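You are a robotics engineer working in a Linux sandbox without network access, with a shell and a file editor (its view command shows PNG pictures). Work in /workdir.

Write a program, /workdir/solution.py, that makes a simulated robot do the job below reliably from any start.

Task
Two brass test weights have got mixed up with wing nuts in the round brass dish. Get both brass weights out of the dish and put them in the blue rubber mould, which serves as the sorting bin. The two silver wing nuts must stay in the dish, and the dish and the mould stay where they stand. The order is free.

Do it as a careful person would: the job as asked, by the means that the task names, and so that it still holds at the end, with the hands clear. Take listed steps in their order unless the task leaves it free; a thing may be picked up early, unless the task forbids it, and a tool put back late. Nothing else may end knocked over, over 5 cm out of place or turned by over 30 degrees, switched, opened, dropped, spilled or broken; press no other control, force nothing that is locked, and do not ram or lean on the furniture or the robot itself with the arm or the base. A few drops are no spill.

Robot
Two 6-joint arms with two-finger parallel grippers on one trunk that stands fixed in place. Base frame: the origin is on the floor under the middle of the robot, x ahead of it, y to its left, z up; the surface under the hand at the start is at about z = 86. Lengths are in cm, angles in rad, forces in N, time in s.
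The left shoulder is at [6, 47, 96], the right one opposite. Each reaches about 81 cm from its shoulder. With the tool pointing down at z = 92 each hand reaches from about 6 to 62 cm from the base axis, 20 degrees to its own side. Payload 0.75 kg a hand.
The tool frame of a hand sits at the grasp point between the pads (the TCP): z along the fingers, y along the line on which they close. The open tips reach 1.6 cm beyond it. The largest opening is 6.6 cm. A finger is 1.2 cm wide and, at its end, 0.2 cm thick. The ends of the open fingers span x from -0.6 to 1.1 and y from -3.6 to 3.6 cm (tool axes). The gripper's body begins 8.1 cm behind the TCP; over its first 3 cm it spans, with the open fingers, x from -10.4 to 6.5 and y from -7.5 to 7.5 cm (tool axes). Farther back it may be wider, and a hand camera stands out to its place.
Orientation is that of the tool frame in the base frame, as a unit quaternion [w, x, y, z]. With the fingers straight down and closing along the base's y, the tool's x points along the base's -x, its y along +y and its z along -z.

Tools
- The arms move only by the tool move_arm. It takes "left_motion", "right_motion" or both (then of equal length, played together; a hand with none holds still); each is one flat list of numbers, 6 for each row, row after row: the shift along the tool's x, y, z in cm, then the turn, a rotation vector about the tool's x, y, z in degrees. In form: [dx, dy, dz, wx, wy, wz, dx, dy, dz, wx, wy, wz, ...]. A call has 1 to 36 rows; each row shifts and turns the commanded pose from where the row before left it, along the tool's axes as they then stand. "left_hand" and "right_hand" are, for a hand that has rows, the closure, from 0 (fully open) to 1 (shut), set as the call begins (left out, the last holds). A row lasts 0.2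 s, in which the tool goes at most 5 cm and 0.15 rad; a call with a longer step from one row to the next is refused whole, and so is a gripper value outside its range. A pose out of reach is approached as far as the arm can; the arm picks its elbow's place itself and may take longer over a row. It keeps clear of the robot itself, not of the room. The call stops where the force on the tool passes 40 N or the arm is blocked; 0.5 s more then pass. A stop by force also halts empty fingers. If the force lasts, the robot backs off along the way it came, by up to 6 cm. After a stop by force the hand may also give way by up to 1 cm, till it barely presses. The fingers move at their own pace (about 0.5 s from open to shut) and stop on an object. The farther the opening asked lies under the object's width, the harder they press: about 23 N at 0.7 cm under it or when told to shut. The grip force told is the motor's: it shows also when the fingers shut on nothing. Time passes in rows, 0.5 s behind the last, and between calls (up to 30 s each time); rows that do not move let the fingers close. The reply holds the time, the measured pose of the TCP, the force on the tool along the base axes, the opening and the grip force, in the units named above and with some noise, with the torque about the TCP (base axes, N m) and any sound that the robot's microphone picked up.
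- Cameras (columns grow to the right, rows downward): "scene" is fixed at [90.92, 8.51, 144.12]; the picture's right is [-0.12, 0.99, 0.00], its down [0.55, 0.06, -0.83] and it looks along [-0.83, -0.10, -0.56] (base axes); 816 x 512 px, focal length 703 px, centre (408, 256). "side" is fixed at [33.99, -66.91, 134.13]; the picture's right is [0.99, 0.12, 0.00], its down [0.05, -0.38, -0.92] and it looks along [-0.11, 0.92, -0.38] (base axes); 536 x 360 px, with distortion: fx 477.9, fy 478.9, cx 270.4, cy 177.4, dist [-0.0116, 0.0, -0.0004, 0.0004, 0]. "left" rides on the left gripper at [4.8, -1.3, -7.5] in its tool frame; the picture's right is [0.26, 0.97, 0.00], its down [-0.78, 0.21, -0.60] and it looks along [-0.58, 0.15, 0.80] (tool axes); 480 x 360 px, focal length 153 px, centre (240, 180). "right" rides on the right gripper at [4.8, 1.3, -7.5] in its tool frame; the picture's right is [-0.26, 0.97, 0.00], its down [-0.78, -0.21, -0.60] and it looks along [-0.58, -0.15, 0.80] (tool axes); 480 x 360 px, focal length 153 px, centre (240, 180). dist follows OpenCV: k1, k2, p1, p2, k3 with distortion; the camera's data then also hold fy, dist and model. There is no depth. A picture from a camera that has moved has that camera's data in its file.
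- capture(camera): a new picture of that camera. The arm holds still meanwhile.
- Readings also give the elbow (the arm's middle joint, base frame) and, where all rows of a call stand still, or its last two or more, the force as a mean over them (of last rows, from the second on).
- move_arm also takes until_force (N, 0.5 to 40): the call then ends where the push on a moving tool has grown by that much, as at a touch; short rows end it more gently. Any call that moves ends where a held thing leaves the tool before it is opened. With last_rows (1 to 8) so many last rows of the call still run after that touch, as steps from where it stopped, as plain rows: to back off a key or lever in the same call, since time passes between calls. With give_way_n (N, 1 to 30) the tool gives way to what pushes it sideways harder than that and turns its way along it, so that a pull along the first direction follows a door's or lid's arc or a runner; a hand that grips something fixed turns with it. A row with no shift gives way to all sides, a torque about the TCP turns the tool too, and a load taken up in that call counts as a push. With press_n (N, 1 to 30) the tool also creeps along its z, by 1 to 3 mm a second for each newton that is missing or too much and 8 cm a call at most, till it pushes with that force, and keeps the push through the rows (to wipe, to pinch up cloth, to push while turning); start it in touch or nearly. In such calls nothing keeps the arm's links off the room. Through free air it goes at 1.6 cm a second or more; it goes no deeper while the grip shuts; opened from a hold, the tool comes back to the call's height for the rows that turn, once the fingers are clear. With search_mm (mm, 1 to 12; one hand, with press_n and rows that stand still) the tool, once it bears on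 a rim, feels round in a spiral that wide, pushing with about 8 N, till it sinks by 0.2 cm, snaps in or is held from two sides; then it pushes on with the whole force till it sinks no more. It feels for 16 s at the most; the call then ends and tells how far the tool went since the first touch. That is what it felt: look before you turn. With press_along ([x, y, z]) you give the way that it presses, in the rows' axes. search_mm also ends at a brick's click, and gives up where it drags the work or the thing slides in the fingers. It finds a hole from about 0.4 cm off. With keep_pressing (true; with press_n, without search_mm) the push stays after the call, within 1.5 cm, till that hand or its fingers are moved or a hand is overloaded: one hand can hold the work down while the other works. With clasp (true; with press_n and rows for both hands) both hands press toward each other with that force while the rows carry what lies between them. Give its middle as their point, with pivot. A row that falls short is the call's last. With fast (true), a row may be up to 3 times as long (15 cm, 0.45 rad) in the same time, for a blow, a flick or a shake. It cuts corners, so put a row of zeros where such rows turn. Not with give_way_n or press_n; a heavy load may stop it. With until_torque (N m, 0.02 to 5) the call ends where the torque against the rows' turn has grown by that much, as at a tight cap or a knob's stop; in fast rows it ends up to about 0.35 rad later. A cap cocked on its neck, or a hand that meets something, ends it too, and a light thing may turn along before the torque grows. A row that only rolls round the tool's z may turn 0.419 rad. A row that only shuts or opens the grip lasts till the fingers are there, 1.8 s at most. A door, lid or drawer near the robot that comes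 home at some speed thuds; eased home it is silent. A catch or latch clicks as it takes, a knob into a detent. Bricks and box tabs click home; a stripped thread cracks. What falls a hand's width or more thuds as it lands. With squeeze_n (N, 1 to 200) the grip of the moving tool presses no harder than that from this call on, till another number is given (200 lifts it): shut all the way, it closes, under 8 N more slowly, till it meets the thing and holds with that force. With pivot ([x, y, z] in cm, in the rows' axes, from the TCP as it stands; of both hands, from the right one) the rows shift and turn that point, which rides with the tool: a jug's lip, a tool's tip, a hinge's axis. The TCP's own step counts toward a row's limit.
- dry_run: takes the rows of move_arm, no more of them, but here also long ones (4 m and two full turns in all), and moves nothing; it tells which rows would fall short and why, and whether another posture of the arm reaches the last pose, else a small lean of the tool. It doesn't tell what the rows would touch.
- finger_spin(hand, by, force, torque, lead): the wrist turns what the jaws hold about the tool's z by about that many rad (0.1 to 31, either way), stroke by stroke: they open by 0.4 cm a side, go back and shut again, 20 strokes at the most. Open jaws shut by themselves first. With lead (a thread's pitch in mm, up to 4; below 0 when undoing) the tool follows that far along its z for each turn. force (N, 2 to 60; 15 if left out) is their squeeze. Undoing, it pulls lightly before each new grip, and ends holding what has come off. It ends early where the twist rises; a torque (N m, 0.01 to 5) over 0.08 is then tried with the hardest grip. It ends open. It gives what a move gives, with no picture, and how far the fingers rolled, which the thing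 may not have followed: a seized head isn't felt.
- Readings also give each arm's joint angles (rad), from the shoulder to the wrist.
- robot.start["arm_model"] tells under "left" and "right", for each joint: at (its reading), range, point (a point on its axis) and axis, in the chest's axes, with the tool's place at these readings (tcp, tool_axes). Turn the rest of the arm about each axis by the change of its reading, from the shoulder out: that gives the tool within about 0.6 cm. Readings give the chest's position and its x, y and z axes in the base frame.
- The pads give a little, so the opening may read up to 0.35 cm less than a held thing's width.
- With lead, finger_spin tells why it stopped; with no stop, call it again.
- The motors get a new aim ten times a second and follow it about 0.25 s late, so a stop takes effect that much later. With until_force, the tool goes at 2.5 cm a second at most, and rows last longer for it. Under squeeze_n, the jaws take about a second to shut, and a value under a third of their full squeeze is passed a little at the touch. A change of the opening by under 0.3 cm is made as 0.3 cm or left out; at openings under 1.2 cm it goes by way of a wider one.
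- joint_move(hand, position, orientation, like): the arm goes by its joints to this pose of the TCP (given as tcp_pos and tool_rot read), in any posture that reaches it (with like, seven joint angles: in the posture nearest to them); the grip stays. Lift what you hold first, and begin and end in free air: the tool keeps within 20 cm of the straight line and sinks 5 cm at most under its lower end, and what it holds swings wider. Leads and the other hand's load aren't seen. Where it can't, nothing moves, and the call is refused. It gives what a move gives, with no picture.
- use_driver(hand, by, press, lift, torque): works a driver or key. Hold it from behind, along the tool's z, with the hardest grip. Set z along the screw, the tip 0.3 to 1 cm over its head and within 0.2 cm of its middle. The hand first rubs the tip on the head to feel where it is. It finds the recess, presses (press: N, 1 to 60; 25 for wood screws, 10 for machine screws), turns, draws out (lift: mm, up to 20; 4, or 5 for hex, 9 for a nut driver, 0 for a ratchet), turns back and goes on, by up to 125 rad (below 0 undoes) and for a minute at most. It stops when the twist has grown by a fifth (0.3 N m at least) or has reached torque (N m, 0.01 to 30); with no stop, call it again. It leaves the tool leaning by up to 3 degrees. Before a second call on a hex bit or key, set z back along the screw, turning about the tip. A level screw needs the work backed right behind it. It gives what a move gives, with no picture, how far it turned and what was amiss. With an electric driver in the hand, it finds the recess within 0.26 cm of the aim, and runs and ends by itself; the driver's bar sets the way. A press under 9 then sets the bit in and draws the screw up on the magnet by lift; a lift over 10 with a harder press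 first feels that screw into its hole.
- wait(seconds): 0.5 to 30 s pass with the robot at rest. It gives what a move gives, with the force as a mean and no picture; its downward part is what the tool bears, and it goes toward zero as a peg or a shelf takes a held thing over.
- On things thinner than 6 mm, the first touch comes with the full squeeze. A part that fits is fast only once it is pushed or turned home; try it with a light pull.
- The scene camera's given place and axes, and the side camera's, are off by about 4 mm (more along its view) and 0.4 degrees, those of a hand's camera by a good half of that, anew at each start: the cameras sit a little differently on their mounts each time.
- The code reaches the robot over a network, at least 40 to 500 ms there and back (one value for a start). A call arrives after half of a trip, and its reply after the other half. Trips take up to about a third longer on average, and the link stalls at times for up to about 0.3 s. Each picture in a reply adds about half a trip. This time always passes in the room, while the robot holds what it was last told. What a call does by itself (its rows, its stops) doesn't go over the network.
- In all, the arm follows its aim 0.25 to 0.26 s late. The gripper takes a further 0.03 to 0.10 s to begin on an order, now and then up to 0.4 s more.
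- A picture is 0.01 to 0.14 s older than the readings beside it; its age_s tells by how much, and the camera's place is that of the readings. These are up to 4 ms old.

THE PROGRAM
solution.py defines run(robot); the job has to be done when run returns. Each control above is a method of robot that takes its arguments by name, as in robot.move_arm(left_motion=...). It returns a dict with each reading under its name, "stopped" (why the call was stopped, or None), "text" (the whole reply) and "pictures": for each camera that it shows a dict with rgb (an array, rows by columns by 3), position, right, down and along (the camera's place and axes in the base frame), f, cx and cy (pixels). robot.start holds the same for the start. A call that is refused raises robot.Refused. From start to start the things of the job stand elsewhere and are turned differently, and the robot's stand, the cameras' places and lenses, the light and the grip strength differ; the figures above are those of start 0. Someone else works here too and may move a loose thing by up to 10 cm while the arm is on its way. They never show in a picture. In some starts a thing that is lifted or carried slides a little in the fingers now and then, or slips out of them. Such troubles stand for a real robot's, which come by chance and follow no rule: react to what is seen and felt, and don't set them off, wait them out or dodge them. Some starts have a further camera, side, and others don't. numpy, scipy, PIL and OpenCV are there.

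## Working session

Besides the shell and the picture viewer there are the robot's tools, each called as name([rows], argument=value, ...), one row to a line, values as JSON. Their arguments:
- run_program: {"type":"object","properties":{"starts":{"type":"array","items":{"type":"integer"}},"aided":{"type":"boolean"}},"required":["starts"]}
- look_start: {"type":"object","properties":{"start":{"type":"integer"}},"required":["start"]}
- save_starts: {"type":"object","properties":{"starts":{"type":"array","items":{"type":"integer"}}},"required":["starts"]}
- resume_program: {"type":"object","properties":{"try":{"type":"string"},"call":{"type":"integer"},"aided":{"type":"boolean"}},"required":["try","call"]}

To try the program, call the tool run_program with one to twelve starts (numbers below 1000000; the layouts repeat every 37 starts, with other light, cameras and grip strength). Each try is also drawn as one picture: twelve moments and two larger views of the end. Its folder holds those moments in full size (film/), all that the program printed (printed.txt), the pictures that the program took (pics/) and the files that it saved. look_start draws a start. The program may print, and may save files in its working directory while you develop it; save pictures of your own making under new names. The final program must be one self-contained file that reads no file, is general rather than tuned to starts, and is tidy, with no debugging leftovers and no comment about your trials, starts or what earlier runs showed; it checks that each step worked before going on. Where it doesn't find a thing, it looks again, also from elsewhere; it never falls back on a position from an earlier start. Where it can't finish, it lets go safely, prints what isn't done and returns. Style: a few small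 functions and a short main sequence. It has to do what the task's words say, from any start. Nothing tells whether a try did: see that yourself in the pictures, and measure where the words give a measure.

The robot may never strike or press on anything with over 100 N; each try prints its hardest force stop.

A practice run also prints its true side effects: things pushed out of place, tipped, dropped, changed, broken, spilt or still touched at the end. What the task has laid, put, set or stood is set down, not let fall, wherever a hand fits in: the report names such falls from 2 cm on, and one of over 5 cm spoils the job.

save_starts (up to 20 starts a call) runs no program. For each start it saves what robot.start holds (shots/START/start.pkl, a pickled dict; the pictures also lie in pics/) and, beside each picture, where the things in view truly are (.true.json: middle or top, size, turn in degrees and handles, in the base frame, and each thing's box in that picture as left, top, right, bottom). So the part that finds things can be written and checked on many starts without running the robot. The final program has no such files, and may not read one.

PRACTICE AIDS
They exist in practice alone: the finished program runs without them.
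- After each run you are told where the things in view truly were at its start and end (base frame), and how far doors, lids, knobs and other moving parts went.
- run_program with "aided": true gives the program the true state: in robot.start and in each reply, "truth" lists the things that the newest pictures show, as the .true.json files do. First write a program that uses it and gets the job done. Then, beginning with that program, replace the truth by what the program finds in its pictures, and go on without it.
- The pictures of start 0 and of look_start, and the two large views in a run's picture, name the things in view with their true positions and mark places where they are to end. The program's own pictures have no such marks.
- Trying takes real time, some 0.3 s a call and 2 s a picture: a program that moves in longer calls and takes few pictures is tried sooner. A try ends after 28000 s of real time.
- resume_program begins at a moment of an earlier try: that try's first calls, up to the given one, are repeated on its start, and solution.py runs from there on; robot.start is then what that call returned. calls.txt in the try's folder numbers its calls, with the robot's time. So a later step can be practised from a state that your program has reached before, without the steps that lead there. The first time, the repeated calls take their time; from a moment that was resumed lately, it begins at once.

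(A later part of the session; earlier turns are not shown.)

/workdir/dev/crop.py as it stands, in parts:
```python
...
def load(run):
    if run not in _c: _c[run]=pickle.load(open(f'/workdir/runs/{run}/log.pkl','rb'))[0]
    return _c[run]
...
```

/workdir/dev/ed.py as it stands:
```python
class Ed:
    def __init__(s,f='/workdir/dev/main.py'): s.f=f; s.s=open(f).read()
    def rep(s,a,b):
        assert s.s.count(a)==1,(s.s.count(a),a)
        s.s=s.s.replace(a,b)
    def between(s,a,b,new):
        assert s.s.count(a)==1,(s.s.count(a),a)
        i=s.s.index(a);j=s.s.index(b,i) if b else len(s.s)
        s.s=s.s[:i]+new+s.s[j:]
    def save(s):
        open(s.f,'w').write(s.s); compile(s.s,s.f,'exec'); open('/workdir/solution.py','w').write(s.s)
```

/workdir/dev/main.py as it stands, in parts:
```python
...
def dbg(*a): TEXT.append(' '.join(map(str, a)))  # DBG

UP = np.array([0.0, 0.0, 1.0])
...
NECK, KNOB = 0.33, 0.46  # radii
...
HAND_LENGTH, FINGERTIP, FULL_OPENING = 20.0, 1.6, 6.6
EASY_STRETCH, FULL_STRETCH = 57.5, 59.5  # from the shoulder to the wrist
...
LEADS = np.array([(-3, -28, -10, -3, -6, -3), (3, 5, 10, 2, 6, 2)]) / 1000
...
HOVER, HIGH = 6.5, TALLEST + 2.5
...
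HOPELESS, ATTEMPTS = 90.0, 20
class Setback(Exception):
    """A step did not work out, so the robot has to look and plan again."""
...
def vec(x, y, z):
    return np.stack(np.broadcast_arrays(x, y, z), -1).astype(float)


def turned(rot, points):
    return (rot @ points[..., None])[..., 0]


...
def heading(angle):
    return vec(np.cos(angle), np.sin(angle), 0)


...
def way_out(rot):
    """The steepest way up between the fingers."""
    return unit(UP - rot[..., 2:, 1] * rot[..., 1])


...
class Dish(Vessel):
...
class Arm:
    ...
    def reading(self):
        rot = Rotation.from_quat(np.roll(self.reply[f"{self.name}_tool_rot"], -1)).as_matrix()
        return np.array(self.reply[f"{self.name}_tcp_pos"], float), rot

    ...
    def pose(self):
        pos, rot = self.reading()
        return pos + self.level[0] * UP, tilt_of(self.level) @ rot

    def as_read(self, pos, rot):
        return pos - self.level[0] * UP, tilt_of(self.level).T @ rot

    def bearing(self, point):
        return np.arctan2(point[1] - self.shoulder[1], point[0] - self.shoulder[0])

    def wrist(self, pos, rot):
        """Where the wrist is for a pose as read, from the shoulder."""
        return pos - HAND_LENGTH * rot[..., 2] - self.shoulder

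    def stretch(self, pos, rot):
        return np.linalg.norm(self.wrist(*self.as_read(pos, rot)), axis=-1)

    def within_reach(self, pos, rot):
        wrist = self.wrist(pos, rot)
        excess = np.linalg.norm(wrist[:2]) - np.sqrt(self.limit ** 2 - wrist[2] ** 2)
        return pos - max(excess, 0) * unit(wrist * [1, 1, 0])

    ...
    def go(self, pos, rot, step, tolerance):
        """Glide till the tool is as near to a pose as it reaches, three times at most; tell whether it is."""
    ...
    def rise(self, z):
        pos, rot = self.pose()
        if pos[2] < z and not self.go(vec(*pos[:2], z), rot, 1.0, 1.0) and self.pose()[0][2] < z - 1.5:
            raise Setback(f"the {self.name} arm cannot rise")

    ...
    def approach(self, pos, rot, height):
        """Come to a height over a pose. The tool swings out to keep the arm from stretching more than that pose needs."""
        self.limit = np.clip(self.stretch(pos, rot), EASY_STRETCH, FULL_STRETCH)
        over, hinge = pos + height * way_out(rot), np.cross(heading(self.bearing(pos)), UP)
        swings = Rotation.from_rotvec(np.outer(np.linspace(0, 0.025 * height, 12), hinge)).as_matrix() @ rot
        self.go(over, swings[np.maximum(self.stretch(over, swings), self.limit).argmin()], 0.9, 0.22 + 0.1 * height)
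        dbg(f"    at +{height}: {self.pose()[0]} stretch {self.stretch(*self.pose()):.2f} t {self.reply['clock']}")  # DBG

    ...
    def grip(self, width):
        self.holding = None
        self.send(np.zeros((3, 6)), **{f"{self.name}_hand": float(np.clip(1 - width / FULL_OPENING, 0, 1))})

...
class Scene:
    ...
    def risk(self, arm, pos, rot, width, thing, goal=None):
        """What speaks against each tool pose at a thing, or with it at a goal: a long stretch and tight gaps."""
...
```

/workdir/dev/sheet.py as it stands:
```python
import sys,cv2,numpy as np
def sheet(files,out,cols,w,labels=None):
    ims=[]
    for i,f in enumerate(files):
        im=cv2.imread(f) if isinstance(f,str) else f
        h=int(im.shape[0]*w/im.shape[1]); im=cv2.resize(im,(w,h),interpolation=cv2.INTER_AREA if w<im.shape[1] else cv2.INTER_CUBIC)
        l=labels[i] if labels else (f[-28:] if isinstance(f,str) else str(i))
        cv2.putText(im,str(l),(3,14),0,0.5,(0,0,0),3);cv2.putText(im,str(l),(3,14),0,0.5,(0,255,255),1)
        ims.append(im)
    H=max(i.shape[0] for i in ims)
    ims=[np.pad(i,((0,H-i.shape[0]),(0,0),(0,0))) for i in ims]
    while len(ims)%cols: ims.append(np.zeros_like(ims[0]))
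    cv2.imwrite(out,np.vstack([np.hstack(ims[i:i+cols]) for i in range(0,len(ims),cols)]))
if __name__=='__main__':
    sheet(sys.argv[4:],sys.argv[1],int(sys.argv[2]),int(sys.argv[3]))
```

```bash
cd /workdir; grep -A400 -m1 "PINCH" runs/020_start12/dbg.txt | grep "PINCH\|pinched\|+0.0\|SETB" | cut -c1-200; for s in 2 20 32; do echo $s; grep  "PINCH\|pinched" runs/020_start$s/dbg.txt | cut -c1-200 | paste - - ; done
```

```text
    PINCH [52.02 -5.79 87.25] [1.   0.04 0.  ] right cost 9.2 [-1.4  -0.1   2.55  0.3   0.56] gap 0.66 tall 0.0 stretch 58.6 pos [53.49 -6.41 88.64]
    at +0.0: [53.31 -6.53 88.81] stretch 58.50 t 223.6
    pinched 1.18
    PINCH [51.89 -5.54 87.24] [ 1.    0.09 -0.  ] right cost 9.6 [-1.36 -0.05  2.66  0.3   0.59] gap 0.66 tall 0.0 stretch 58.6 pos [53.32 -6.05 88.66]
    at +0.0: [53.23 -6.33 88.67] stretch 58.34 t 257.7
    pinched 0.0
    PINCH [51.74 -5.91 87.24] [ 1.    0.09 -0.  ] right cost 9.2 [-1.35 -0.05  2.66  0.29  0.79] gap 0.68 tall 0.0 stretch 58.2 pos [53.18 -6.42 88.66]
SETBACK the wing nut is no longer where it was
    PINCH [51.02 -6.25 87.25] [-0.59 -0.81 -0.  ] right cost 10.6 [-0.51  0.12  1.93  0.3  -0.43] gap 0.33 tall 0.0 stretch 58.6 pos [52.09 -5.59 88.72]
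    at +0.0: [51.84 -5.66 88.65] stretch 58.32 t 309.5
    pinched 0.0
    PINCH [50.89 -6.18 87.25] [-0.59 -0.81 -0.  ] right cost 10.2 [-0.51  0.11  1.98  0.3  -0.46] gap 0.36 tall 0.0 stretch 58.6 pos [51.98 -5.52 88.72]
    at +0.0: [52.05 -5.87 88.83] stretch 58.55 t 339.6
    pinched 0.0
    PINCH [50.93 -6.7  87.25] [-0.59 -0.81 -0.  ] right cost 9.9 [-0.51  0.09  2.01  0.3  -0.83] gap 0.38 tall 0.0 stretch 58.6 pos [52.05 -6.03 88.72]
    at +0.0: [51.92 -5.84 88.65] stretch 58.80 t 367.0
    pinched 0.0
    PINCH [51.   -6.29 87.25] [-0.59 -0.81 -0.  ] right cost 10.5 [-0.51  0.12  1.94  0.3  -0.49] gap 0.33 tall 0.0 stretch 58.6 pos [52.08 -5.63 88.72]
    at +0.0: [51.76 -5.75 88.65] stretch 58.36 t 395.8
    pinched 0.0
    PINCH [49.73 -7.39 87.26] [ 0.54  0.84 -0.  ] right cost 12.0 [-0.47  0.03  2.17  0.3   1.  ] gap 0.22 tall 0.0 stretch 58.6 pos [50.89 -6.63 88.7 ]
    at +0.0: [50.95 -6.76 88.56] stretch 58.85 t 427.6
    pinched 0.0
    PINCH [49.64 -7.71 87.26] [ 0.54  0.84 -0.  ] right cost 11.8 [-0.47  0.02  2.19  0.3   0.65] gap 0.23 tall 0.0 stretch 58.6 pos [50.81 -6.96 88.7 ]
    at +0.0: [50.72 -6.69 88.81] stretch 58.74 t 456.4
    pinched 0.0
    PINCH [49.65 -7.42 87.26] [ 0.54  0.84 -0.  ] right cost 12.5 [-0.48  0.04  2.12  0.3   0.24] gap 0.19 tall 0.0 stretch 58.6 pos [50.79 -6.67 88.7 ]
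    at +0.0: [50.41 -6.69 88.59] stretch 58.20 t 484.1
    pinched 0.0
    PINCH [49.08 -7.06 87.26] [ 0.54  0.84 -0.  ] right cost 11.7 [-0.49  0.02  2.19  0.3   0.28] gap 0.23 tall 0.0 stretch 58.6 pos [50.26 -6.3  88.7 ]
    at +0.0: [50.08 -6.57 88.71] stretch 58.43 t 515.9
    pinched 0.0
    PINCH [48.71 -7.37 87.26] [ 0.54  0.84 -0.  ] right cost 11.0 [-0.48 -0.    2.27  0.3   0.75] gap 0.28 tall 0.0 stretch 58.6 pos [49.92 -6.6  88.69]
    at +0.0: [49.79 -6.58 88.85] stretch 58.63 t 543.7
    pinched 0.0
2
    PINCH [52.22 -6.21 87.25] [-1.   -0.02 -0.  ] right cost 6.9 [-0.    0.35  2.59  0.22 -0.61] gap 0.68 tall 0.0 stretch 57.2 pos [53.64 -6.52 88.76]	    pinched 0.19
    PINCH [ 57.42 -11.14  87.25] [1.   0.02 0.  ] right cost 3.4 [ 0.12  0.26  2.8  -0.27 -0.17] gap 0.62 tall 0.0 stretch 57.5 pos [ 55.85 -10.86  88.74]	    pinched 0.19
    PINCH [51.96 -7.07 87.25] [ 0.73  0.69 -0.  ] right cost 3.3 [-0.66  0.16  2.57  0.27  0.51] gap 0.64 tall 0.0 stretch 57.8 pos [53.07 -6.57 88.74]	    pinched 0.19
    PINCH [ 57.78 -10.29  87.25] [0.76 0.65 0.  ] right cost 2.2 [-0.59  0.5   2.69  0.05  0.69] gap 0.70 tall 0.0 stretch 57.4 pos [58.41 -9.53 88.76]	    pinched 0.19
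20
    PINCH [42.89 -5.88 87.25] [-1.    0.04 -0.  ] right cost 0.5 [-0.24  0.13  2.65  0.12 -0.9 ] gap 0.74 tall 0.0 stretch 54.6 pos [44.46 -5.97 88.78]	    pinched 0.19
    PINCH [ 47.45 -10.87  87.26] [ 0.99 -0.16  0.  ] right cost 3.3 [ 1.58 -0.03  2.79  0.01 -1.  ] gap 0.80 tall 0.0 stretch 55.8 pos [ 45.87 -10.32  88.74]	    pinched 0.19
    PINCH [43.19 -6.57 87.25] [ 0.79  0.61 -0.  ] right cost 0.8 [-0.85 -0.12  2.76  0.08 -1.  ] gap 0.77 tall 0.0 stretch 56.7 pos [42.73 -7.49 88.69]	    pinched 0.19
    PINCH [ 47.52 -11.8   87.25] [-0.58  0.81 -0.  ] right cost 4.4 [-0.97  0.25  2.74 -0.06  0.93] gap 0.77 tall 0.0 stretch 54.6 pos [ 46.8  -10.65  88.79]	    pinched 0.19
32
    PINCH [56.92 -8.44 87.25] [1.   0.04 0.  ] right cost 11.3 [0.09 0.41 2.8  0.25 0.81] gap 0.49 tall 0.0 stretch 58.6 pos [58.32 -8.82 88.74]	    pinched 0.17
    PINCH [57.08 -9.46 87.25] [0.75 0.67 0.  ] right cost 9.1 [0.62 0.48 1.8  0.06 0.86] gap 0.13 tall 0.0 stretch 58.7 pos [58.02 -8.95 88.76]	    pinched 0.17
    PINCH [ 58.87 -16.38  87.25] [ 0.92 -0.4  -0.  ] right cost 43.8 [-1.42  0.83  1.8   0.18  1.  ] gap -0.84 tall 0.0 stretch 58.9 pos [ 59.36 -16.39  88.54]	    pinched 0.0
    PINCH [ 58.7  -17.12  87.25] [-0.93  0.38 -0.  ] right cost 34.9 [-1.43  0.83  1.8   0.17 -0.74] gap -0.56 tall 0.0 stretch 58.9 pos [ 59.22 -17.08  88.54]	    pinched 0.0
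    PINCH [ 59.43 -17.12  87.26] [ 0.96 -0.28  0.  ] right cost 28.6 [-1.42  0.78  1.8   0.15  0.91] gap -0.33 tall 0.0 stretch 58.8 pos [ 60.04 -17.    88.59]	    pinched 0.0
    PINCH [ 58.68 -17.33  87.25] [ 1.   -0.09  0.  ] right cost 26.7 [-1.27  0.59  1.8   0.06  0.75] gap -0.20 tall 0.0 stretch 58.8 pos [ 59.55 -17.15  88.72]	    pinched 0.17
    PINCH [ 59.76 -17.57  87.25] [ 0.73 -0.68 -0.  ] right cost 11.9 [ 1.16 -0.19  1.8  -0.3  -0.64] gap 0.13 tall 0.0 stretch 58.8 pos [ 58.33 -16.04  88.58]	    pinched 0.17
    PINCH [ 55.47 -13.06  87.25] [0.2  0.98 0.  ] right cost 11.0 [ 0.08  0.22  2.8   0.14 -0.19] gap 0.73 tall 0.0 stretch 57.0 pos [ 55.39 -14.46  88.79]	    pinched 0.17
    PINCH [ 56.46 -13.19  87.25] [0.8 0.6 0. ] right cost 1.7 [-0.58  0.24  2.32  0.11 -0.18] gap 0.53 tall 0.0 stretch 55.6 pos [ 55.45 -14.15  88.79]	    pinched 0.17
    PINCH [ 59.22 -18.43  87.25] [ 0.14 -0.99  0.  ] right cost 12.0 [-1.23  0.35  2.77  0.18 -0.05] gap 0.73 tall 0.0 stretch 57.0 pos [ 58.75 -17.24  88.77]	    pinched 0.17
    PINCH [ 60.74 -18.05  87.25] [ 0.76 -0.65  0.  ] right cost 1.8 [-0.53  0.49  2.32  0.1  -0.54] gap 0.61 tall 0.0 stretch 53.3 pos [ 59.39 -17.34  88.75]	    pinched 0.17
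```

```bash
cd /workdir; python3 - <<'E'
import pickle,numpy as np
L,M=pickle.load(open('runs/020_start12/log.pkl','rb'))
for i,e in enumerate(L):
    if i>30 and i<56: print(i,e[0],e[2],e[3][0].round(1),e[4])
E
```

```text
31 mould left [60.2  5.1 91.7] 2.09
32 mould left [54.3  7.8 99.3] 6.57
33 dish right [ 51.6 -10.9  98.8] 6.57
34 dish right [52.3 -7.9 94.9] 2.58
35 dish right [52.9 -7.  91.4] 2.58
36 dish right [53.2 -6.6 89.8] 2.58
37 dish right [53.3 -6.5 89.1] 2.55
38 dish right [ 53.7 -12.8  98.8] 6.57
39 dish right [52.1 -7.5 94.9] 2.7
40 dish right [52.7 -6.9 91.3] 2.7
41 dish right [53.  -6.5 89.7] 2.7
42 dish right [53.2 -6.3 88.6] 2.7
43 dish right [49.6 -8.2 99.7] 6.61
44 dish right [52.1 -7.9 94.9] 2.7
45 dish right [51.  -9.3 99.2] 6.61
46 dish right [52.6 -7.2 94.6] 1.98
47 dish right [52.4 -6.4 91.6] 1.98
48 dish right [52.1 -5.9 89.7] 1.98
49 dish right [51.8 -5.7 88.6] 1.98
50 dish right [ 53.2 -12.8  99.5] 6.61
51 dish right [52.4 -7.4 94.5] 2.01
52 dish right [52.3 -6.6 91.7] 2.01
53 dish right [51.9 -6.1 89.5] 2.01
54 dish right [52.  -5.9 88.9] 2.01
55 dish right [49.6 -8.  99.5] 6.57
```

```bash
cd /workdir; python3 dev/crop.py 4 020_start12:33,34,36,37,38,42,43,45
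```

```text
(no output)
```

View /workdir/dev/a.png

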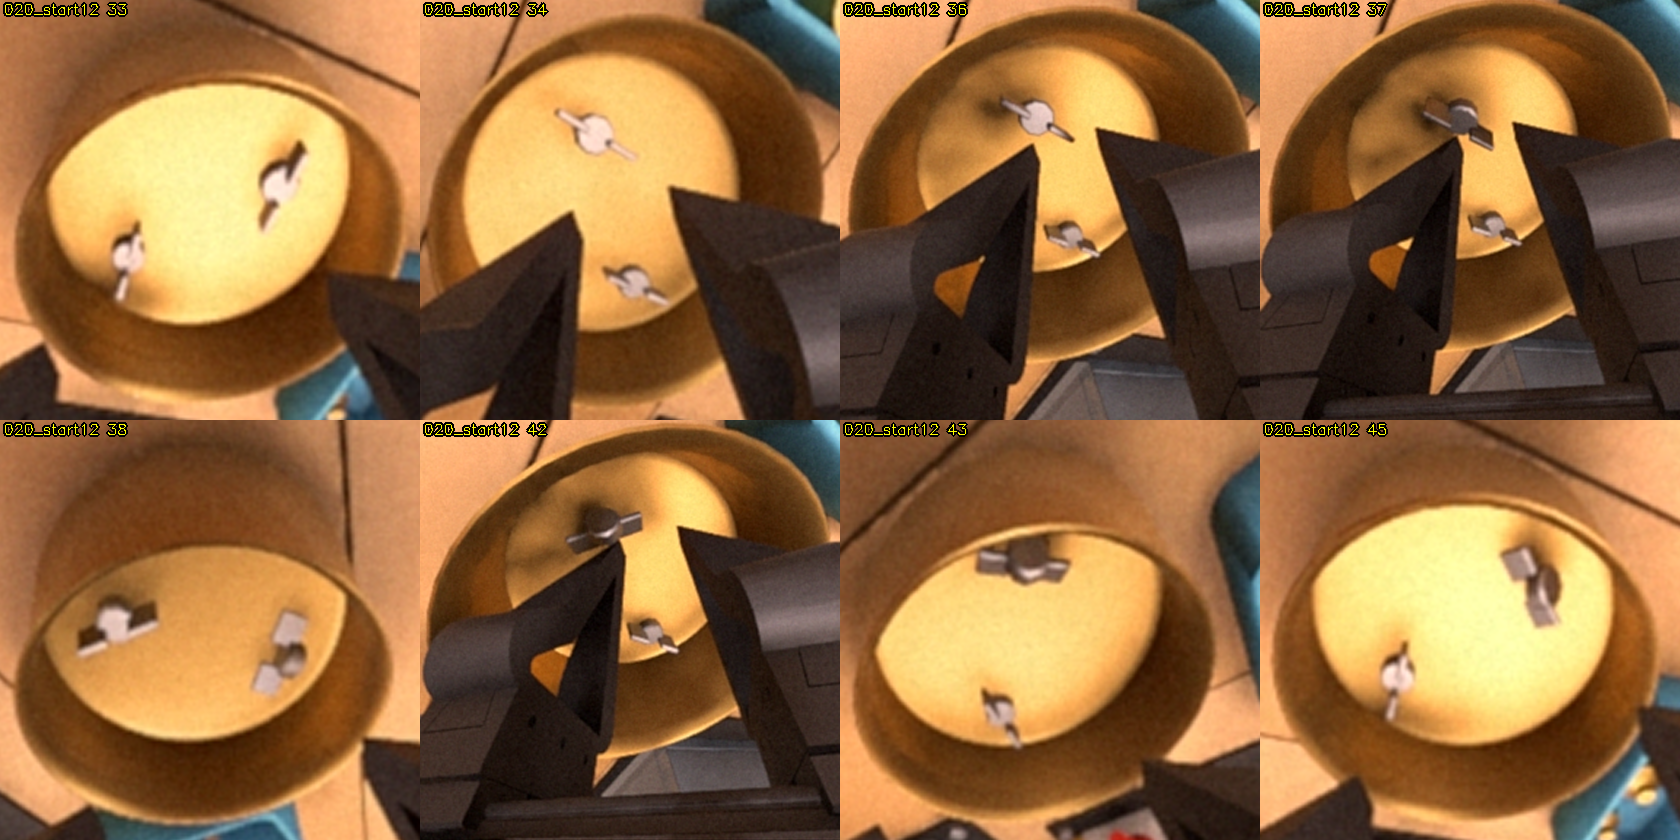

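```bash
cd /workdir/dev; python3 - <<'E'
from ed import Ed
e=Ed()
e.rep('PINCH = [(-1.9, 1.9), (-0.6, 1.0), (1.8, 2.8), (-0.3, 0.3), (-1, 1)]','PINCH = [(-1.9, 1.9), (-0.6, 1.0), (1.6, 3.2), (-0.15, 0.15), (-1, 1)]')
e.rep('''1.3 * np.sign(wing)[..., None] * nut.axis - turned(rot, vec(0.4, 0, FINGERTIP - 0.1)), rot''','''1.35 * np.sign(wing)[..., None] * nut.axis - turned(rot, vec(0.4, 0, FINGERTIP)), rot''')
e.rep('''    return (scene.risk(arm, pos, rot, opening, nut) + 0.2 * yaw ** 2 + (pitch / 0.6) ** 2 + (roll / 0.2) ** 2
            + 2 * (2.8 - opening) ** 2 + 15 * rest + 300 * np.maximum(turn - 0.65, 0) ** 2)''','''    return (scene.risk(arm, pos, rot, opening, replace(nut, name="wing")) + 0.2 * yaw ** 2 + (pitch / 0.6) ** 2
            + (roll / 0.2) ** 2 + (3.2 - opening) ** 2 + 15 * rest + 300 * np.maximum(turn - 0.6, 0) ** 2)''')
e.rep('''    if cost > HOPELESS / 2:
        raise Setback("no arm can turn''','''    if cost > HOPELESS / 3:
        raise Setback("no arm can turn''')
e.rep('np.cos(0.38)','np.cos(0.44)')
# withdraw / approach
e.between('    def approach(self','    def grip(self','''    def approach(self, pos, rot, height):
        """Come to a height over a pose. The higher that is, the more the tool may swing out to ease the arm's stretch."""
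        over, hinge = pos + height * way_out(rot), np.cross(heading(self.bearing(pos)), UP)
        swings = Rotation.from_rotvec(np.outer(np.linspace(0, 0.03 * height, 12), hinge)).as_matrix() @ rot
        stretches = np.maximum(self.stretch(over, swings), EASY_STRETCH)
        self.limit = min(stretches.min(), FULL_STRETCH)
        self.go(over, swings[stretches.argmin()], 0.9, 0.22 + 0.1 * height)
        dbg(f"    at +{height}: {self.pose()[0]} stretch {self.stretch(*self.pose()):.2f} t {self.reply['clock']}")  # DBG

    def withdraw(self):
        self.approach(*self.pose(), HOVER)

''')
# knob
e.rep('(0.6, 1.7), (0.55, 2.1)','(0.6, 1.7), (0.3, 2.1)')
e.rep('''def grasp_pose(arm, weight, grasp):''','''def by_knob(weight, depth):
    """A grasp that is too shallow for a standing weight's body takes its knob."""
    return weight.upright & (depth < 0.6)


def grasp_pose(arm, weight, grasp):''')
e.rep('''    return weight.middle + (top - depth)[..., None] * way_out(rot) - turned(rot, tips), rot, np.ptp(reach, axis=-1)
''','''    depth, span = np.where(by_knob(weight, depth), -CONE, depth), np.where(by_knob(weight, depth), 2 * KNOB, np.ptp(reach, axis=-1))
    return weight.middle + (top - depth)[..., None] * way_out(rot) - turned(rot, tips), rot, span
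''')
e.rep('NECK, KNOB = 0.33, 0.46  # radii','NECK, KNOB, CONE = 0.33, 0.46, 0.46  # two radii, and the height from the body to the neck')
e.rep('(body + 0.46, NECK)','(body + CONE, NECK)')
e.between('    cost = (scene.risk(arm, pos, rot, span + play, weight) + 0.2','    for middle, facing in','''    shallow = np.where(by_knob(weight, depth), KNOB_COST, 2.5 * (deepest - depth) ** 2 + 15 * np.maximum(1.1 - depth, 0) ** 2)
    cost = (scene.risk(arm, pos, rot, span + play, weight) + 0.2 * yaw ** 2 + (pitch / 0.6) ** 2 + (roll / 0.3) ** 2
            + 2 * (1.7 - play) ** 2 + 20 * np.maximum(1.0 - play, 0) ** 2 + shallow
            + 30 * narrow * (across - 0.4) ** 2 + 100 * endwise * (1 - endwise) + 3 * endwise)
''')
e.rep('HOPELESS, ATTEMPTS = 90.0, 20','KNOB_COST, HOPELESS, ATTEMPTS = 9.0, 90.0, 20')
e.rep('miss[2] > trip[3] - 0.25','miss[2] > max(trip[3] - 0.4, 0.35)')
e.rep('self.width < 0.6','self.width < 0.35')
e.save()
E
python3 - <<'E'
import numpy as np
# stretch vs height and swing
for pitch in (0.2,0.35,0.6,0.8):
    r=np.sqrt(58.6**2-(89.5+20*np.cos(pitch)-96)**2)+20*np.sin(pitch)
    print(pitch,[[round(np.hypot(r-20*np.sin(pitch+k*h),89.5+h+20*np.cos(pitch+k*h)-96),1) for h in (1,3,6.5)] for k in (0,0.015,0.025,0.03)])
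E
(cat main.py; echo "KNOB_COST = -3.0") > ../solution.py
```

```text
0.2 [[np.float64(58.8), np.float64(59.3), np.float64(60.4)], [np.float64(58.5), np.float64(58.4), np.float64(58.4)], [np.float64(58.3), np.float64(57.8), np.float64(57.1)], [np.float64(58.2), np.float64(57.5), np.float64(56.5)]]
0.35 [[np.float64(58.8), np.float64(59.3), np.float64(60.3)], [np.float64(58.5), np.float64(58.4), np.float64(58.4)], [np.float64(58.3), np.float64(57.8), np.float64(57.1)], [np.float64(58.2), np.float64(57.5), np.float64(56.4)]]
0.6 [[np.float64(58.8), np.float64(59.2), np.float64(60.1)], [np.float64(58.5), np.float64(58.4), np.float64(58.2)], [np.float64(58.3), np.float64(57.8), np.float64(57.1)], [np.float64(58.2), np.float64(57.6), np.float64(56.5)]]
0.8 [[np.float64(58.7), np.float64(59.1), np.float64(59.8)], [np.float64(58.5), np.float64(58.3), np.float64(58.2)], [np.float64(58.3), np.float64(57.9), np.float64(57.2)], [np.float64(58.3), np.float64(57.7), np.float64(56.8)]]
```

```bash
cd /workdir/dev; python3 - <<'E'
from ed import Ed
e=Ed()
e.rep('self.command, self.leads, self.limit = self.reading(), LEADS.copy(), EASY_STRETCH','self.command, self.leads = self.reading(), LEADS.copy()')
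e.rep('def within_reach(self, pos, rot):','def within_reach(self, pos, rot, limit):')
e.rep('np.sqrt(self.limit ** 2','np.sqrt(limit ** 2')
e.rep('''        angles = since = self.angles()
''','''        limit = max(EASY_STRETCH, np.linalg.norm(self.wrist(start, frame)), np.linalg.norm(self.wrist(pos, rot)))
        angles = since = self.angles()
''')
e.rep('self.within_reach(place, facing)','self.within_reach(place, facing, limit)')
e.rep('self.reading()[0] - self.within_reach(pos, rot)','self.reading()[0] - pos')
e.between('    def go(self','            if tries == 3','''    def go(self, pos, rot, step, tolerance, limit=EASY_STRETCH):
        """Glide till the tool is as near to a pose as it reaches, three times at most; tell whether it is."""
        pos, rot = self.as_read(pos, rot)
        pos = self.within_reach(pos, rot, limit)
        for tries in range(4):
            at, facing = self.reading()
            there = np.linalg.norm(pos - at) < tolerance
            if tries and step < 1: dbg("      err", at - pos)  # DBG
''')
e.rep('''            self.limit = EASY_STRETCH
''','')
e.between('        stretches = np.maximum(','        dbg(f"    at +','''        swing = swings[np.maximum(self.stretch(over, swings), EASY_STRETCH).argmin()]
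        self.go(over, swing, 0.9, 0.22 + 0.1 * height, FULL_STRETCH)
''')
e.rep('''    def rise(self, z):
        pos, rot = self.pose()
''','''    def rise(self, z):
        if self.pose()[0][2] < Dish.rim + 2:
            self.withdraw()
        pos, rot = self.pose()
''')
e.save()
E
grep -n "limit" main.py | head -20; (cat main.py; echo "KNOB_COST = -3.0") > ../solution.py
```

```text
582:    def within_reach(self, pos, rot, limit):
584:        excess = np.linalg.norm(wrist[:2]) - np.sqrt(limit ** 2 - wrist[2] ** 2)
623:        limit = max(EASY_STRETCH, np.linalg.norm(self.wrist(start, frame)), np.linalg.norm(self.wrist(pos, rot)))
628:            angles = self.chain.inverse(self.within_reach(place, facing, limit), facing, angles)
640:    def go(self, pos, rot, step, tolerance, limit=EASY_STRETCH):
643:        pos = self.within_reach(pos, rot, limit)
847:def optimise(cost, limits, near=None):
848:    """The least cost within the limits, or near a point, and where it lies; each round varies the best points so far."""
849:    random, (low, high) = np.random.default_rng(0), np.transpose(limits)
```

run_program(starts=[32,10,21,24,3], aided=true)

```text
start 32: the program ran to its end; ended at 122 s after 77 calls; force stops 0; side effects: none; picture: runs/021_start32/film.png
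truly, at the start (base frame, cm): middle test weight middle [63.3, -5.1, 88.0], turned 5.0 degrees; soap mould middle [49.9, 10.9, 88.5], turned -43.0 degrees; large test weight middle [58.7, -9.5, 88.2], turned 5.0 degrees; vice crank middle [32.4, -56.1, 94.3], turned to 0.0 degrees (shut 0.0, open 360.0); bench vice jaw middle [43.7, -55.1, 94.3], slid to 0.0 (shut 0.0, open 5.6); mounting block middle [47.4, -78.8, 87.5], turned 19.0 degrees; diesel generator fuel cock middle [26.7, -79.1, 82.0], turned to -0.0 degrees (shut 0.0, open 90.0); diesel injector middle [41.7, 29.1, 92.5], turned 5.0 degrees; diesel generator tank lid middle [13.4, -91.5, 94.7], turned to -0.0 degrees (shut 0.0, open 100.0); diesel injector middle [41.3, 33.1, 92.5], turned 5.0 degrees; mounting block middle [55.4, -78.1, 87.5], turned 12.0 degrees; diesel injector middle [40.9, 37.1, 92.5], turned 5.0 degrees; injector rack middle [41.1, 35.1, 88.0], turned 5.0 degrees; diesel injector middle [40.6, 41.0, 92.5], turned 5.0 degrees; wing nut middle [58.3, -5.0, 87.2], turned 5.0 degrees; diesel generator ignition switch middle [17.1, -65.5, 69.5], turned to 0.0 degrees (shut 0.0, open 70.0)
truly, at the end (base frame, cm): middle test weight middle [49.8, 12.4, 88.1], turned 33.0 degrees; soap mould middle [49.9, 10.9, 88.5], turned -43.0 degrees; large test weight middle [52.1, 9.2, 88.3], turned 35.0 degrees; diesel injector middle [41.3, 33.1, 92.5], turned 5.0 degrees; diesel injector middle [40.9, 37.1, 92.5], turned 5.0 degrees; diesel injector middle [41.7, 29.1, 92.5], turned 5.0 degrees; diesel injector middle [40.6, 41.0, 92.5], turned 5.0 degrees; injector rack middle [41.1, 35.1, 88.0], turned 5.0 degrees; vice crank middle [32.4, -56.1, 94.3], turned to 0.0 degrees (shut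 0.0, open 360.0); workshop rag middle [45.3, -31.5, 86.1], its own corners [[39.0, -41.4, 86.1], [53.6, -39.5, 86.1], [51.4, -22.0, 86.1], [36.8, -23.9, 86.2]], 100% lying open; bench vice jaw middle [43.7, -55.1, 94.3], slid to 0.0 (shut 0.0, open 5.6); rusty pipe nipple middle [38.3, 54.7, 87.3], turned 95.0 degrees; rusty coach bolt middle [37.3, 60.3, 86.9], turned 95.0 degrees; blow booth door middle [66.4, -32.1, 97.7], turned to 0.0 degrees (shut 0.0, open 105.0); injector tester pump lever middle [68.0, 29.5, 109.9], turned to -0.0 degrees (shut 0.0, open 40.0)
truly, parts that move: vice crank turns from 0 (shut) to 360 (open) degrees: 0 at the start, 0 to 0 on the way, 0 at the end; bench vice jaw slides from 0 (shut) to 56 (open) mm: 0 at the start, 0 to 0 on the way, 0 at the end; diesel generator fuel cock turns from 0 (shut) to 90 (open) degrees: -0 at the start, -0 to -0 on the way, -0 at the end; diesel generator tank lid turns from 0 (shut) to 100 (open) degrees: -0 at the start, -0 to -0 on the way, -0 at the end; diesel generator ignition switch turns from 0 (shut) to 70 (open) degrees: 0 at the start, 0 to 0 on the way, 0 at the end; blow booth door turns from 0 (shut) to 105 (open) degrees: 0 at the start, 0 to 0 on the way, 0 at the end; injector tester pump lever turns from 0 (shut) to 40 (open) degrees: -0 at the start, -0 to -0 on the way, -0 at the end; battery charger switch turns from 0 (shut) to 70 (open) degrees: -0 at the start, -0 to -0 on the way, -0 at the end
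Both weights are in the mould.

start 10: the program ran to its end; ended at 97 s after 78 calls; force stops 4, the hardest at 40 N; side effects: none; picture: runs/021_start10/film.png
truly, at the start (base frame, cm): middle test weight middle [64.2, -5.1, 88.0], turned 5.0 degrees; soap mould middle [53.9, 6.6, 88.5], turned 172.0 degrees; large test weight middle [59.6, -9.5, 88.2], turned 5.0 degrees; diesel injector middle [42.2, 29.0, 92.5], turned 5.0 degrees; diesel injector middle [41.8, 33.0, 92.5], turned 5.0 degrees; diesel injector middle [41.4, 37.0, 92.5], turned 5.0 degrees; workshop rag middle [46.0, -31.6, 86.1], its own corners [[39.7, -41.5, 86.1], [54.3, -39.6, 86.1], [52.1, -22.0, 86.1], [37.5, -24.0, 86.2]], 100% lying open; injector rack middle [41.6, 35.0, 88.0], turned 5.0 degrees; diesel injector middle [41.1, 41.0, 92.5], turned 5.0 degrees; wing nut middle [59.2, -5.1, 87.2], turned 5.0 degrees; brass dish middle [61.9, -7.3, 88.9], turned 5.0 degrees
truly, at the end (base frame, cm): middle test weight middle [52.4, 8.0, 88.1], turned 57.0 degrees; soap mould middle [53.9, 6.6, 88.5], turned 172.0 degrees; large test weight middle [55.7, 6.9, 88.3], turned 43.0 degrees; diesel injector middle [41.8, 33.0, 92.5], turned 5.0 degrees; diesel injector middle [41.4, 37.0, 92.5], turned 5.0 degrees; diesel injector middle [42.2, 29.0, 92.5], turned 5.0 degrees; diesel injector middle [41.1, 41.0, 92.5], turned 5.0 degrees; injector rack middle [41.6, 35.0, 88.0], turned 5.0 degrees; vice crank middle [33.1, -56.2, 94.3], turned to 0.0 degrees (shut 0.0, open 360.0); workshop rag middle [46.0, -31.6, 86.1], its own corners [[39.7, -41.5, 86.1], [54.3, -39.6, 86.1], [52.1, -22.0, 86.1], [37.5, -24.0, 86.2]], 100% lying open; bench vice jaw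 middle [44.4, -55.1, 94.3], slid to 0.0 (shut 0.0, open 5.6); rusty pipe nipple middle [38.8, 54.6, 87.3], turned 95.0 degrees; rusty coach bolt middle [37.7, 60.2, 86.9], turned 95.0 degrees; rusty hinge strap middle [37.6, 66.7, 86.4], turned 95.0 degrees; blow booth door middle [67.1, -32.1, 97.7], turned to 0.0 degrees (shut 0.0, open 105.0)
truly, parts that move: vice crank turns from 0 (shut) to 360 (open) degrees: 0 at the start, 0 to 0 on the way, 0 at the end; bench vice jaw slides from 0 (shut) to 56 (open) mm: 0 at the start, 0 to 0 on the way, 0 at the end; blow booth door turns from 0 (shut) to 105 (open) degrees: 0 at the start, 0 to 0 on the way, 0 at the end; battery charger switch turns from 0 (shut) to 70 (open) degrees: -0 at the start, -0 to -0 on the way, -0 at the end; injector tester pump lever turns from 0 (shut) to 40 (open) degrees: -0 at the start, -0 to -0 on the way, -0 at the end; pressure pipe union turns from 0 (shut) to 85 (open) degrees: 85 at the start, 85 to 85 on the way, 85 at the end
Both weights are in the mould.

start 21: the program ran to its end; ended at 95 s after 66 calls; force stops 0; side effects: none; picture: runs/021_start21/film.png
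truly, at the start (base frame, cm): middle test weight middle [39.4, -8.3, 88.0], turned 1.0 degrees; soap mould middle [40.6, 3.0, 88.5], turned -180.0 degrees; large test weight middle [34.5, -12.4, 88.2], turned 1.0 degrees; brass dish middle [36.9, -10.4, 88.9], turned 1.0 degrees; wing nut middle [39.5, -12.8, 87.2], turned 1.0 degrees; wing nut middle [34.3, -7.9, 87.2], turned 1.0 degrees; workshop rag middle [43.3, -32.9, 86.1], its own corners [[36.3, -42.4, 86.1], [51.0, -41.4, 86.1], [50.1, -23.8, 86.1], [35.4, -24.8, 86.2]], 100% lying open; diesel injector middle [43.7, 27.8, 92.5], turned 1.0 degrees; diesel injector middle [43.6, 31.8, 92.5], turned 1.0 degrees; diesel injector middle [43.5, 35.8, 92.5], turned 1.0 degrees; blow booth door middle [64.3, -34.9, 97.7], turned to 0.0 degrees (shut 0.0, open 105.0); injector rack middle [43.6, 33.8, 88.0], turned 1.0 degrees; diesel injector middle [43.5, 39.8, 92.5], turned 1.0 degrees; vice crank middle [28.7, -56.6, 94.3], turned to 0.0 degrees (shut 0.0, open 360.0); battery charger switch middle [69.5, -9.6, 90.5], turned to -0.0 degrees (shut 0.0, open 70.0); bench vice jaw middle [40.1, -56.3, 94.3], slid to 0.0 (shut 0.0, open 5.6)
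truly, at the end (base frame, cm): middle test weight middle [35.7, 4.8, 87.6], turned 19.0 degrees; soap mould middle [40.4, 3.1, 88.5], turned 179.0 degrees; large test weight middle [39.5, 2.5, 88.3], turned 63.0 degrees; diesel injector middle [43.6, 31.8, 92.5], turned 1.0 degrees; diesel injector middle [43.5, 35.8, 92.5], turned 1.0 degrees; diesel injector middle [43.7, 27.8, 92.5], turned 1.0 degrees; diesel injector middle [43.5, 39.8, 92.5], turned 1.0 degrees; vice crank middle [28.7, -56.6, 94.3], turned to 0.0 degrees (shut 0.0, open 360.0); injector rack middle [43.6, 33.8, 88.0], turned 1.0 degrees; workshop rag middle [43.3, -32.9, 86.1], its own corners [[36.3, -42.4, 86.1], [51.0, -41.4, 86.1], [50.1, -23.8, 86.1], [35.4, -24.8, 86.2]], 100% lying open; bench vice jaw middle [40.1, -56.3, 94.3], slid to 0.0 (shut 0.0, open 5.6); wing nut middle [39.5, -12.8, 87.2], turned 1.0 degrees; brass dish middle [36.9, -10.4, 88.9], turned 1.0 degrees; wing nut middle [34.3, -7.9, 87.2], turned 1.0 degrees; rusty pipe nipple middle [42.1, 53.6, 87.3], turned 91.0 degrees; rusty coach bolt middle [41.4, 59.3, 86.9], turned 91.0 degrees
truly, parts that move: blow booth door turns from 0 (shut) to 105 (open) degrees: 0 at the start, 0 to 0 on the way, 0 at the end; vice crank turns from 0 (shut) to 360 (open) degrees: 0 at the start, 0 to 0 on the way, 0 at the end; battery charger switch turns from 0 (shut) to 70 (open) degrees: -0 at the start, -0 to -0 on the way, -0 at the end; bench vice jaw slides from 0 (shut) to 56 (open) mm: 0 at the start, 0 to 0 on the way, 0 at the end; injector tester pump lever turns from 0 (shut) to 40 (open) degrees: -0 at the start, -0 to -0 on the way, -0 at the end
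Looking again: the weight slipped out.
Both weights are in the mould.

start 24: the program ran to its end; ended at 88 s after 69 calls; force stops 0; side effects: none; picture: runs/021_start24/film.png
truly, at the start (base frame, cm): middle test weight middle [46.3, 8.0, 88.0], turned 6.0 degrees; soap mould middle [48.1, 22.1, 88.5], turned 176.0 degrees; large test weight middle [41.7, 3.5, 88.2], turned 6.0 degrees; diesel injector middle [42.2, 33.3, 92.5], turned 6.0 degrees; diesel injector middle [41.8, 37.3, 92.5], turned 6.0 degrees; diesel injector middle [41.4, 41.2, 92.5], turned 6.0 degrees; diesel injector middle [41.0, 45.2, 92.5], turned 6.0 degrees; injector rack middle [41.6, 39.3, 88.0], turned 6.0 degrees; wing nut middle [41.3, 8.0, 87.2], turned 6.0 degrees; brass dish middle [44.0, 5.7, 88.9], turned 6.0 degrees; wing nut middle [46.7, 3.5, 87.2], turned 6.0 degrees; injector tester pump lever middle [68.5, 33.9, 109.9], turned to -0.0 degrees (shut 0.0, open 40.0); rusty pipe nipple middle [38.6, 58.8, 87.3], turned 96.0 degrees; workshop rag middle [46.6, -27.2, 86.1], its own corners [[40.3, -37.3, 86.1], [54.9, -35.2, 86.1], [52.6, -17.7, 86.1], [38.0, -19.8, 86.2]], 100% lying open; pressure pipe union middle [73.1, 39.9, 108.0], turned to 85.0 degrees (shut 0.0, open 85.0); rusty coach bolt middle [37.5, 64.5, 86.9], turned 96.0 degrees
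truly, at the end (base frame, cm): middle test weight middle [46.2, 22.2, 88.1], turned -49.0 degrees; soap mould middle [48.1, 22.1, 88.5], turned 176.0 degrees; large test weight middle [51.9, 22.0, 88.3], turned 60.0 degrees; diesel injector middle [42.2, 33.3, 92.5], turned 6.0 degrees; diesel injector middle [41.8, 37.3, 92.5], turned 6.0 degrees; vice crank middle [33.8, -52.0, 94.3], turned to 0.0 degrees (shut 0.0, open 360.0); diesel injector middle [41.4, 41.2, 92.5], turned 6.0 degrees; diesel injector middle [41.0, 45.2, 92.5], turned 6.0 degrees; injector rack middle [41.6, 39.3, 88.0], turned 6.0 degrees; bench vice jaw middle [45.2, -50.9, 94.3], slid to 0.0 (shut 0.0, open 5.6); workshop rag middle [46.6, -27.2, 86.1], its own corners [[40.3, -37.3, 86.1], [54.9, -35.2, 86.1], [52.6, -17.7, 86.1], [38.0, -19.8, 86.2]], 100% lying open; wing nut middle [41.3, 8.0, 87.2], turned 6.0 degrees; rusty pipe nipple middle [38.6, 58.8, 87.3], turned 96.0 degrees; brass dish middle [44.0, 5.7, 88.9], turned 6.0 degrees; rusty coach bolt middle [37.5, 64.5, 86.9], turned 96.0 degrees; wing nut middle [46.8, 3.5, 87.2], turned 6.0 degrees
truly, parts that move: injector tester pump lever turns from 0 (shut) to 40 (open) degrees: -0 at the start, -0 to -0 on the way, -0 at the end; pressure pipe union turns from 0 (shut) to 85 (open) degrees: 85 at the start, 85 to 85 on the way, 85 at the end; vice crank turns from 0 (shut) to 360 (open) degrees: 0 at the start, 0 to 0 on the way, 0 at the end; bench vice jaw slides from 0 (shut) to 56 (open) mm: 0 at the start, 0 to 0 on the way, 0 at the end; battery charger switch turns from 0 (shut) to 70 (open) degrees: -0 at the start, -0 to -0 on the way, -0 at the end; blow booth door turns from 0 (shut) to 105 (open) degrees: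 0 at the start, 0 to 0 on the way, 0 at the end
Both weights are in the mould.

start 3: the program ran to its end; ended at 93 s after 69 calls; force stops 0; side effects: none; picture: runs/021_start3/film.png
truly, at the start (base frame, cm): middle test weight middle [50.8, -12.6, 88.0], turned 7.0 degrees; soap mould middle [32.4, 8.5, 88.5], turned -70.0 degrees; large test weight middle [46.3, -17.2, 88.2], turned 7.0 degrees; diesel injector middle [40.5, 22.4, 92.5], turned 7.0 degrees; wing nut middle [45.8, -12.7, 87.2], turned 7.0 degrees; diesel injector middle [40.0, 26.4, 92.5], turned 7.0 degrees; brass dish middle [48.6, -14.9, 88.9], turned 7.0 degrees; diesel injector middle [39.6, 30.4, 92.5], turned 7.0 degrees; wing nut middle [51.3, -17.1, 87.2], turned 7.0 degrees; injector rack middle [39.8, 28.4, 88.0], turned 7.0 degrees; diesel injector middle [39.1, 34.3, 92.5], turned 7.0 degrees; workshop rag middle [45.6, -38.0, 86.1], its own corners [[39.5, -48.2, 86.1], [54.0, -45.9, 86.1], [51.5, -28.4, 86.1], [36.9, -30.7, 86.2]], 100% lying open; injector tester pump lever middle [66.8, 23.4, 109.9], turned to -0.0 degrees (shut 0.0, open 40.0); blow booth door middle [66.7, -38.2, 97.7], turned to 0.0 degrees (shut 0.0, open 105.0); battery charger switch middle [69.6, -12.5, 90.5], turned to -0.0 degrees (shut 0.0, open 70.0)
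truly, at the end (base frame, cm): middle test weight middle [32.9, 8.9, 88.1], turned 71.0 degrees; soap mould middle [32.4, 8.5, 88.5], turned -70.0 degrees; large test weight middle [32.9, 5.4, 88.3], turned 53.0 degrees; diesel injector middle [39.1, 34.3, 92.5], turned 7.0 degrees; diesel injector middle [39.6, 30.4, 92.5], turned 7.0 degrees; diesel injector middle [40.0, 26.4, 92.5], turned 7.0 degrees; diesel injector middle [40.5, 22.4, 92.5], turned 7.0 degrees; injector rack middle [39.8, 28.4, 88.0], turned 7.0 degrees; rusty pipe nipple middle [36.6, 47.9, 87.3], turned 97.0 degrees; rusty coach bolt middle [35.3, 53.5, 86.9], turned 97.0 degrees; workshop rag middle [45.6, -38.0, 86.1], its own corners [[39.5, -48.2, 86.1], [54.0, -45.9, 86.1], [51.5, -28.4, 86.1], [36.9, -30.7, 86.2]], 100% lying open; vice crank middle [33.2, -63.0, 94.3], turned to 0.0 degrees (shut 0.0, open 360.0); rusty hinge strap middle [35.2, 60.1, 86.4], turned 97.0 degrees; wing nut middle [45.8, -12.7, 87.2], turned 7.0 degrees; brass dish middle [48.6, -14.9, 88.9], turned 7.0 degrees; bench vice jaw middle [44.5, -61.7, 94.3], slid to 0.0 (shut 0.0, open 5.6)
truly, parts that move: injector tester pump lever turns from 0 (shut) to 40 (open) degrees: -0 at the start, -0 to -0 on the way, -0 at the end; blow booth door turns from 0 (shut) to 105 (open) degrees: 0 at the start, 0 to 0 on the way, 0 at the end; battery charger switch turns from 0 (shut) to 70 (open) degrees: -0 at the start, -0 to -0 on the way, -0 at the end; vice crank turns from 0 (shut) to 360 (open) degrees: 0 at the start, 0 to 0 on the way, 0 at the end; bench vice jaw slides from 0 (shut) to 56 (open) mm: 0 at the start, 0 to 0 on the way, 0 at the end; wire wheel switch turns from 0 (shut) to 70 (open)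 degrees: 0 at the start, 0 to 0 on the way, 0 at the end
Both weights are in the mould.
```

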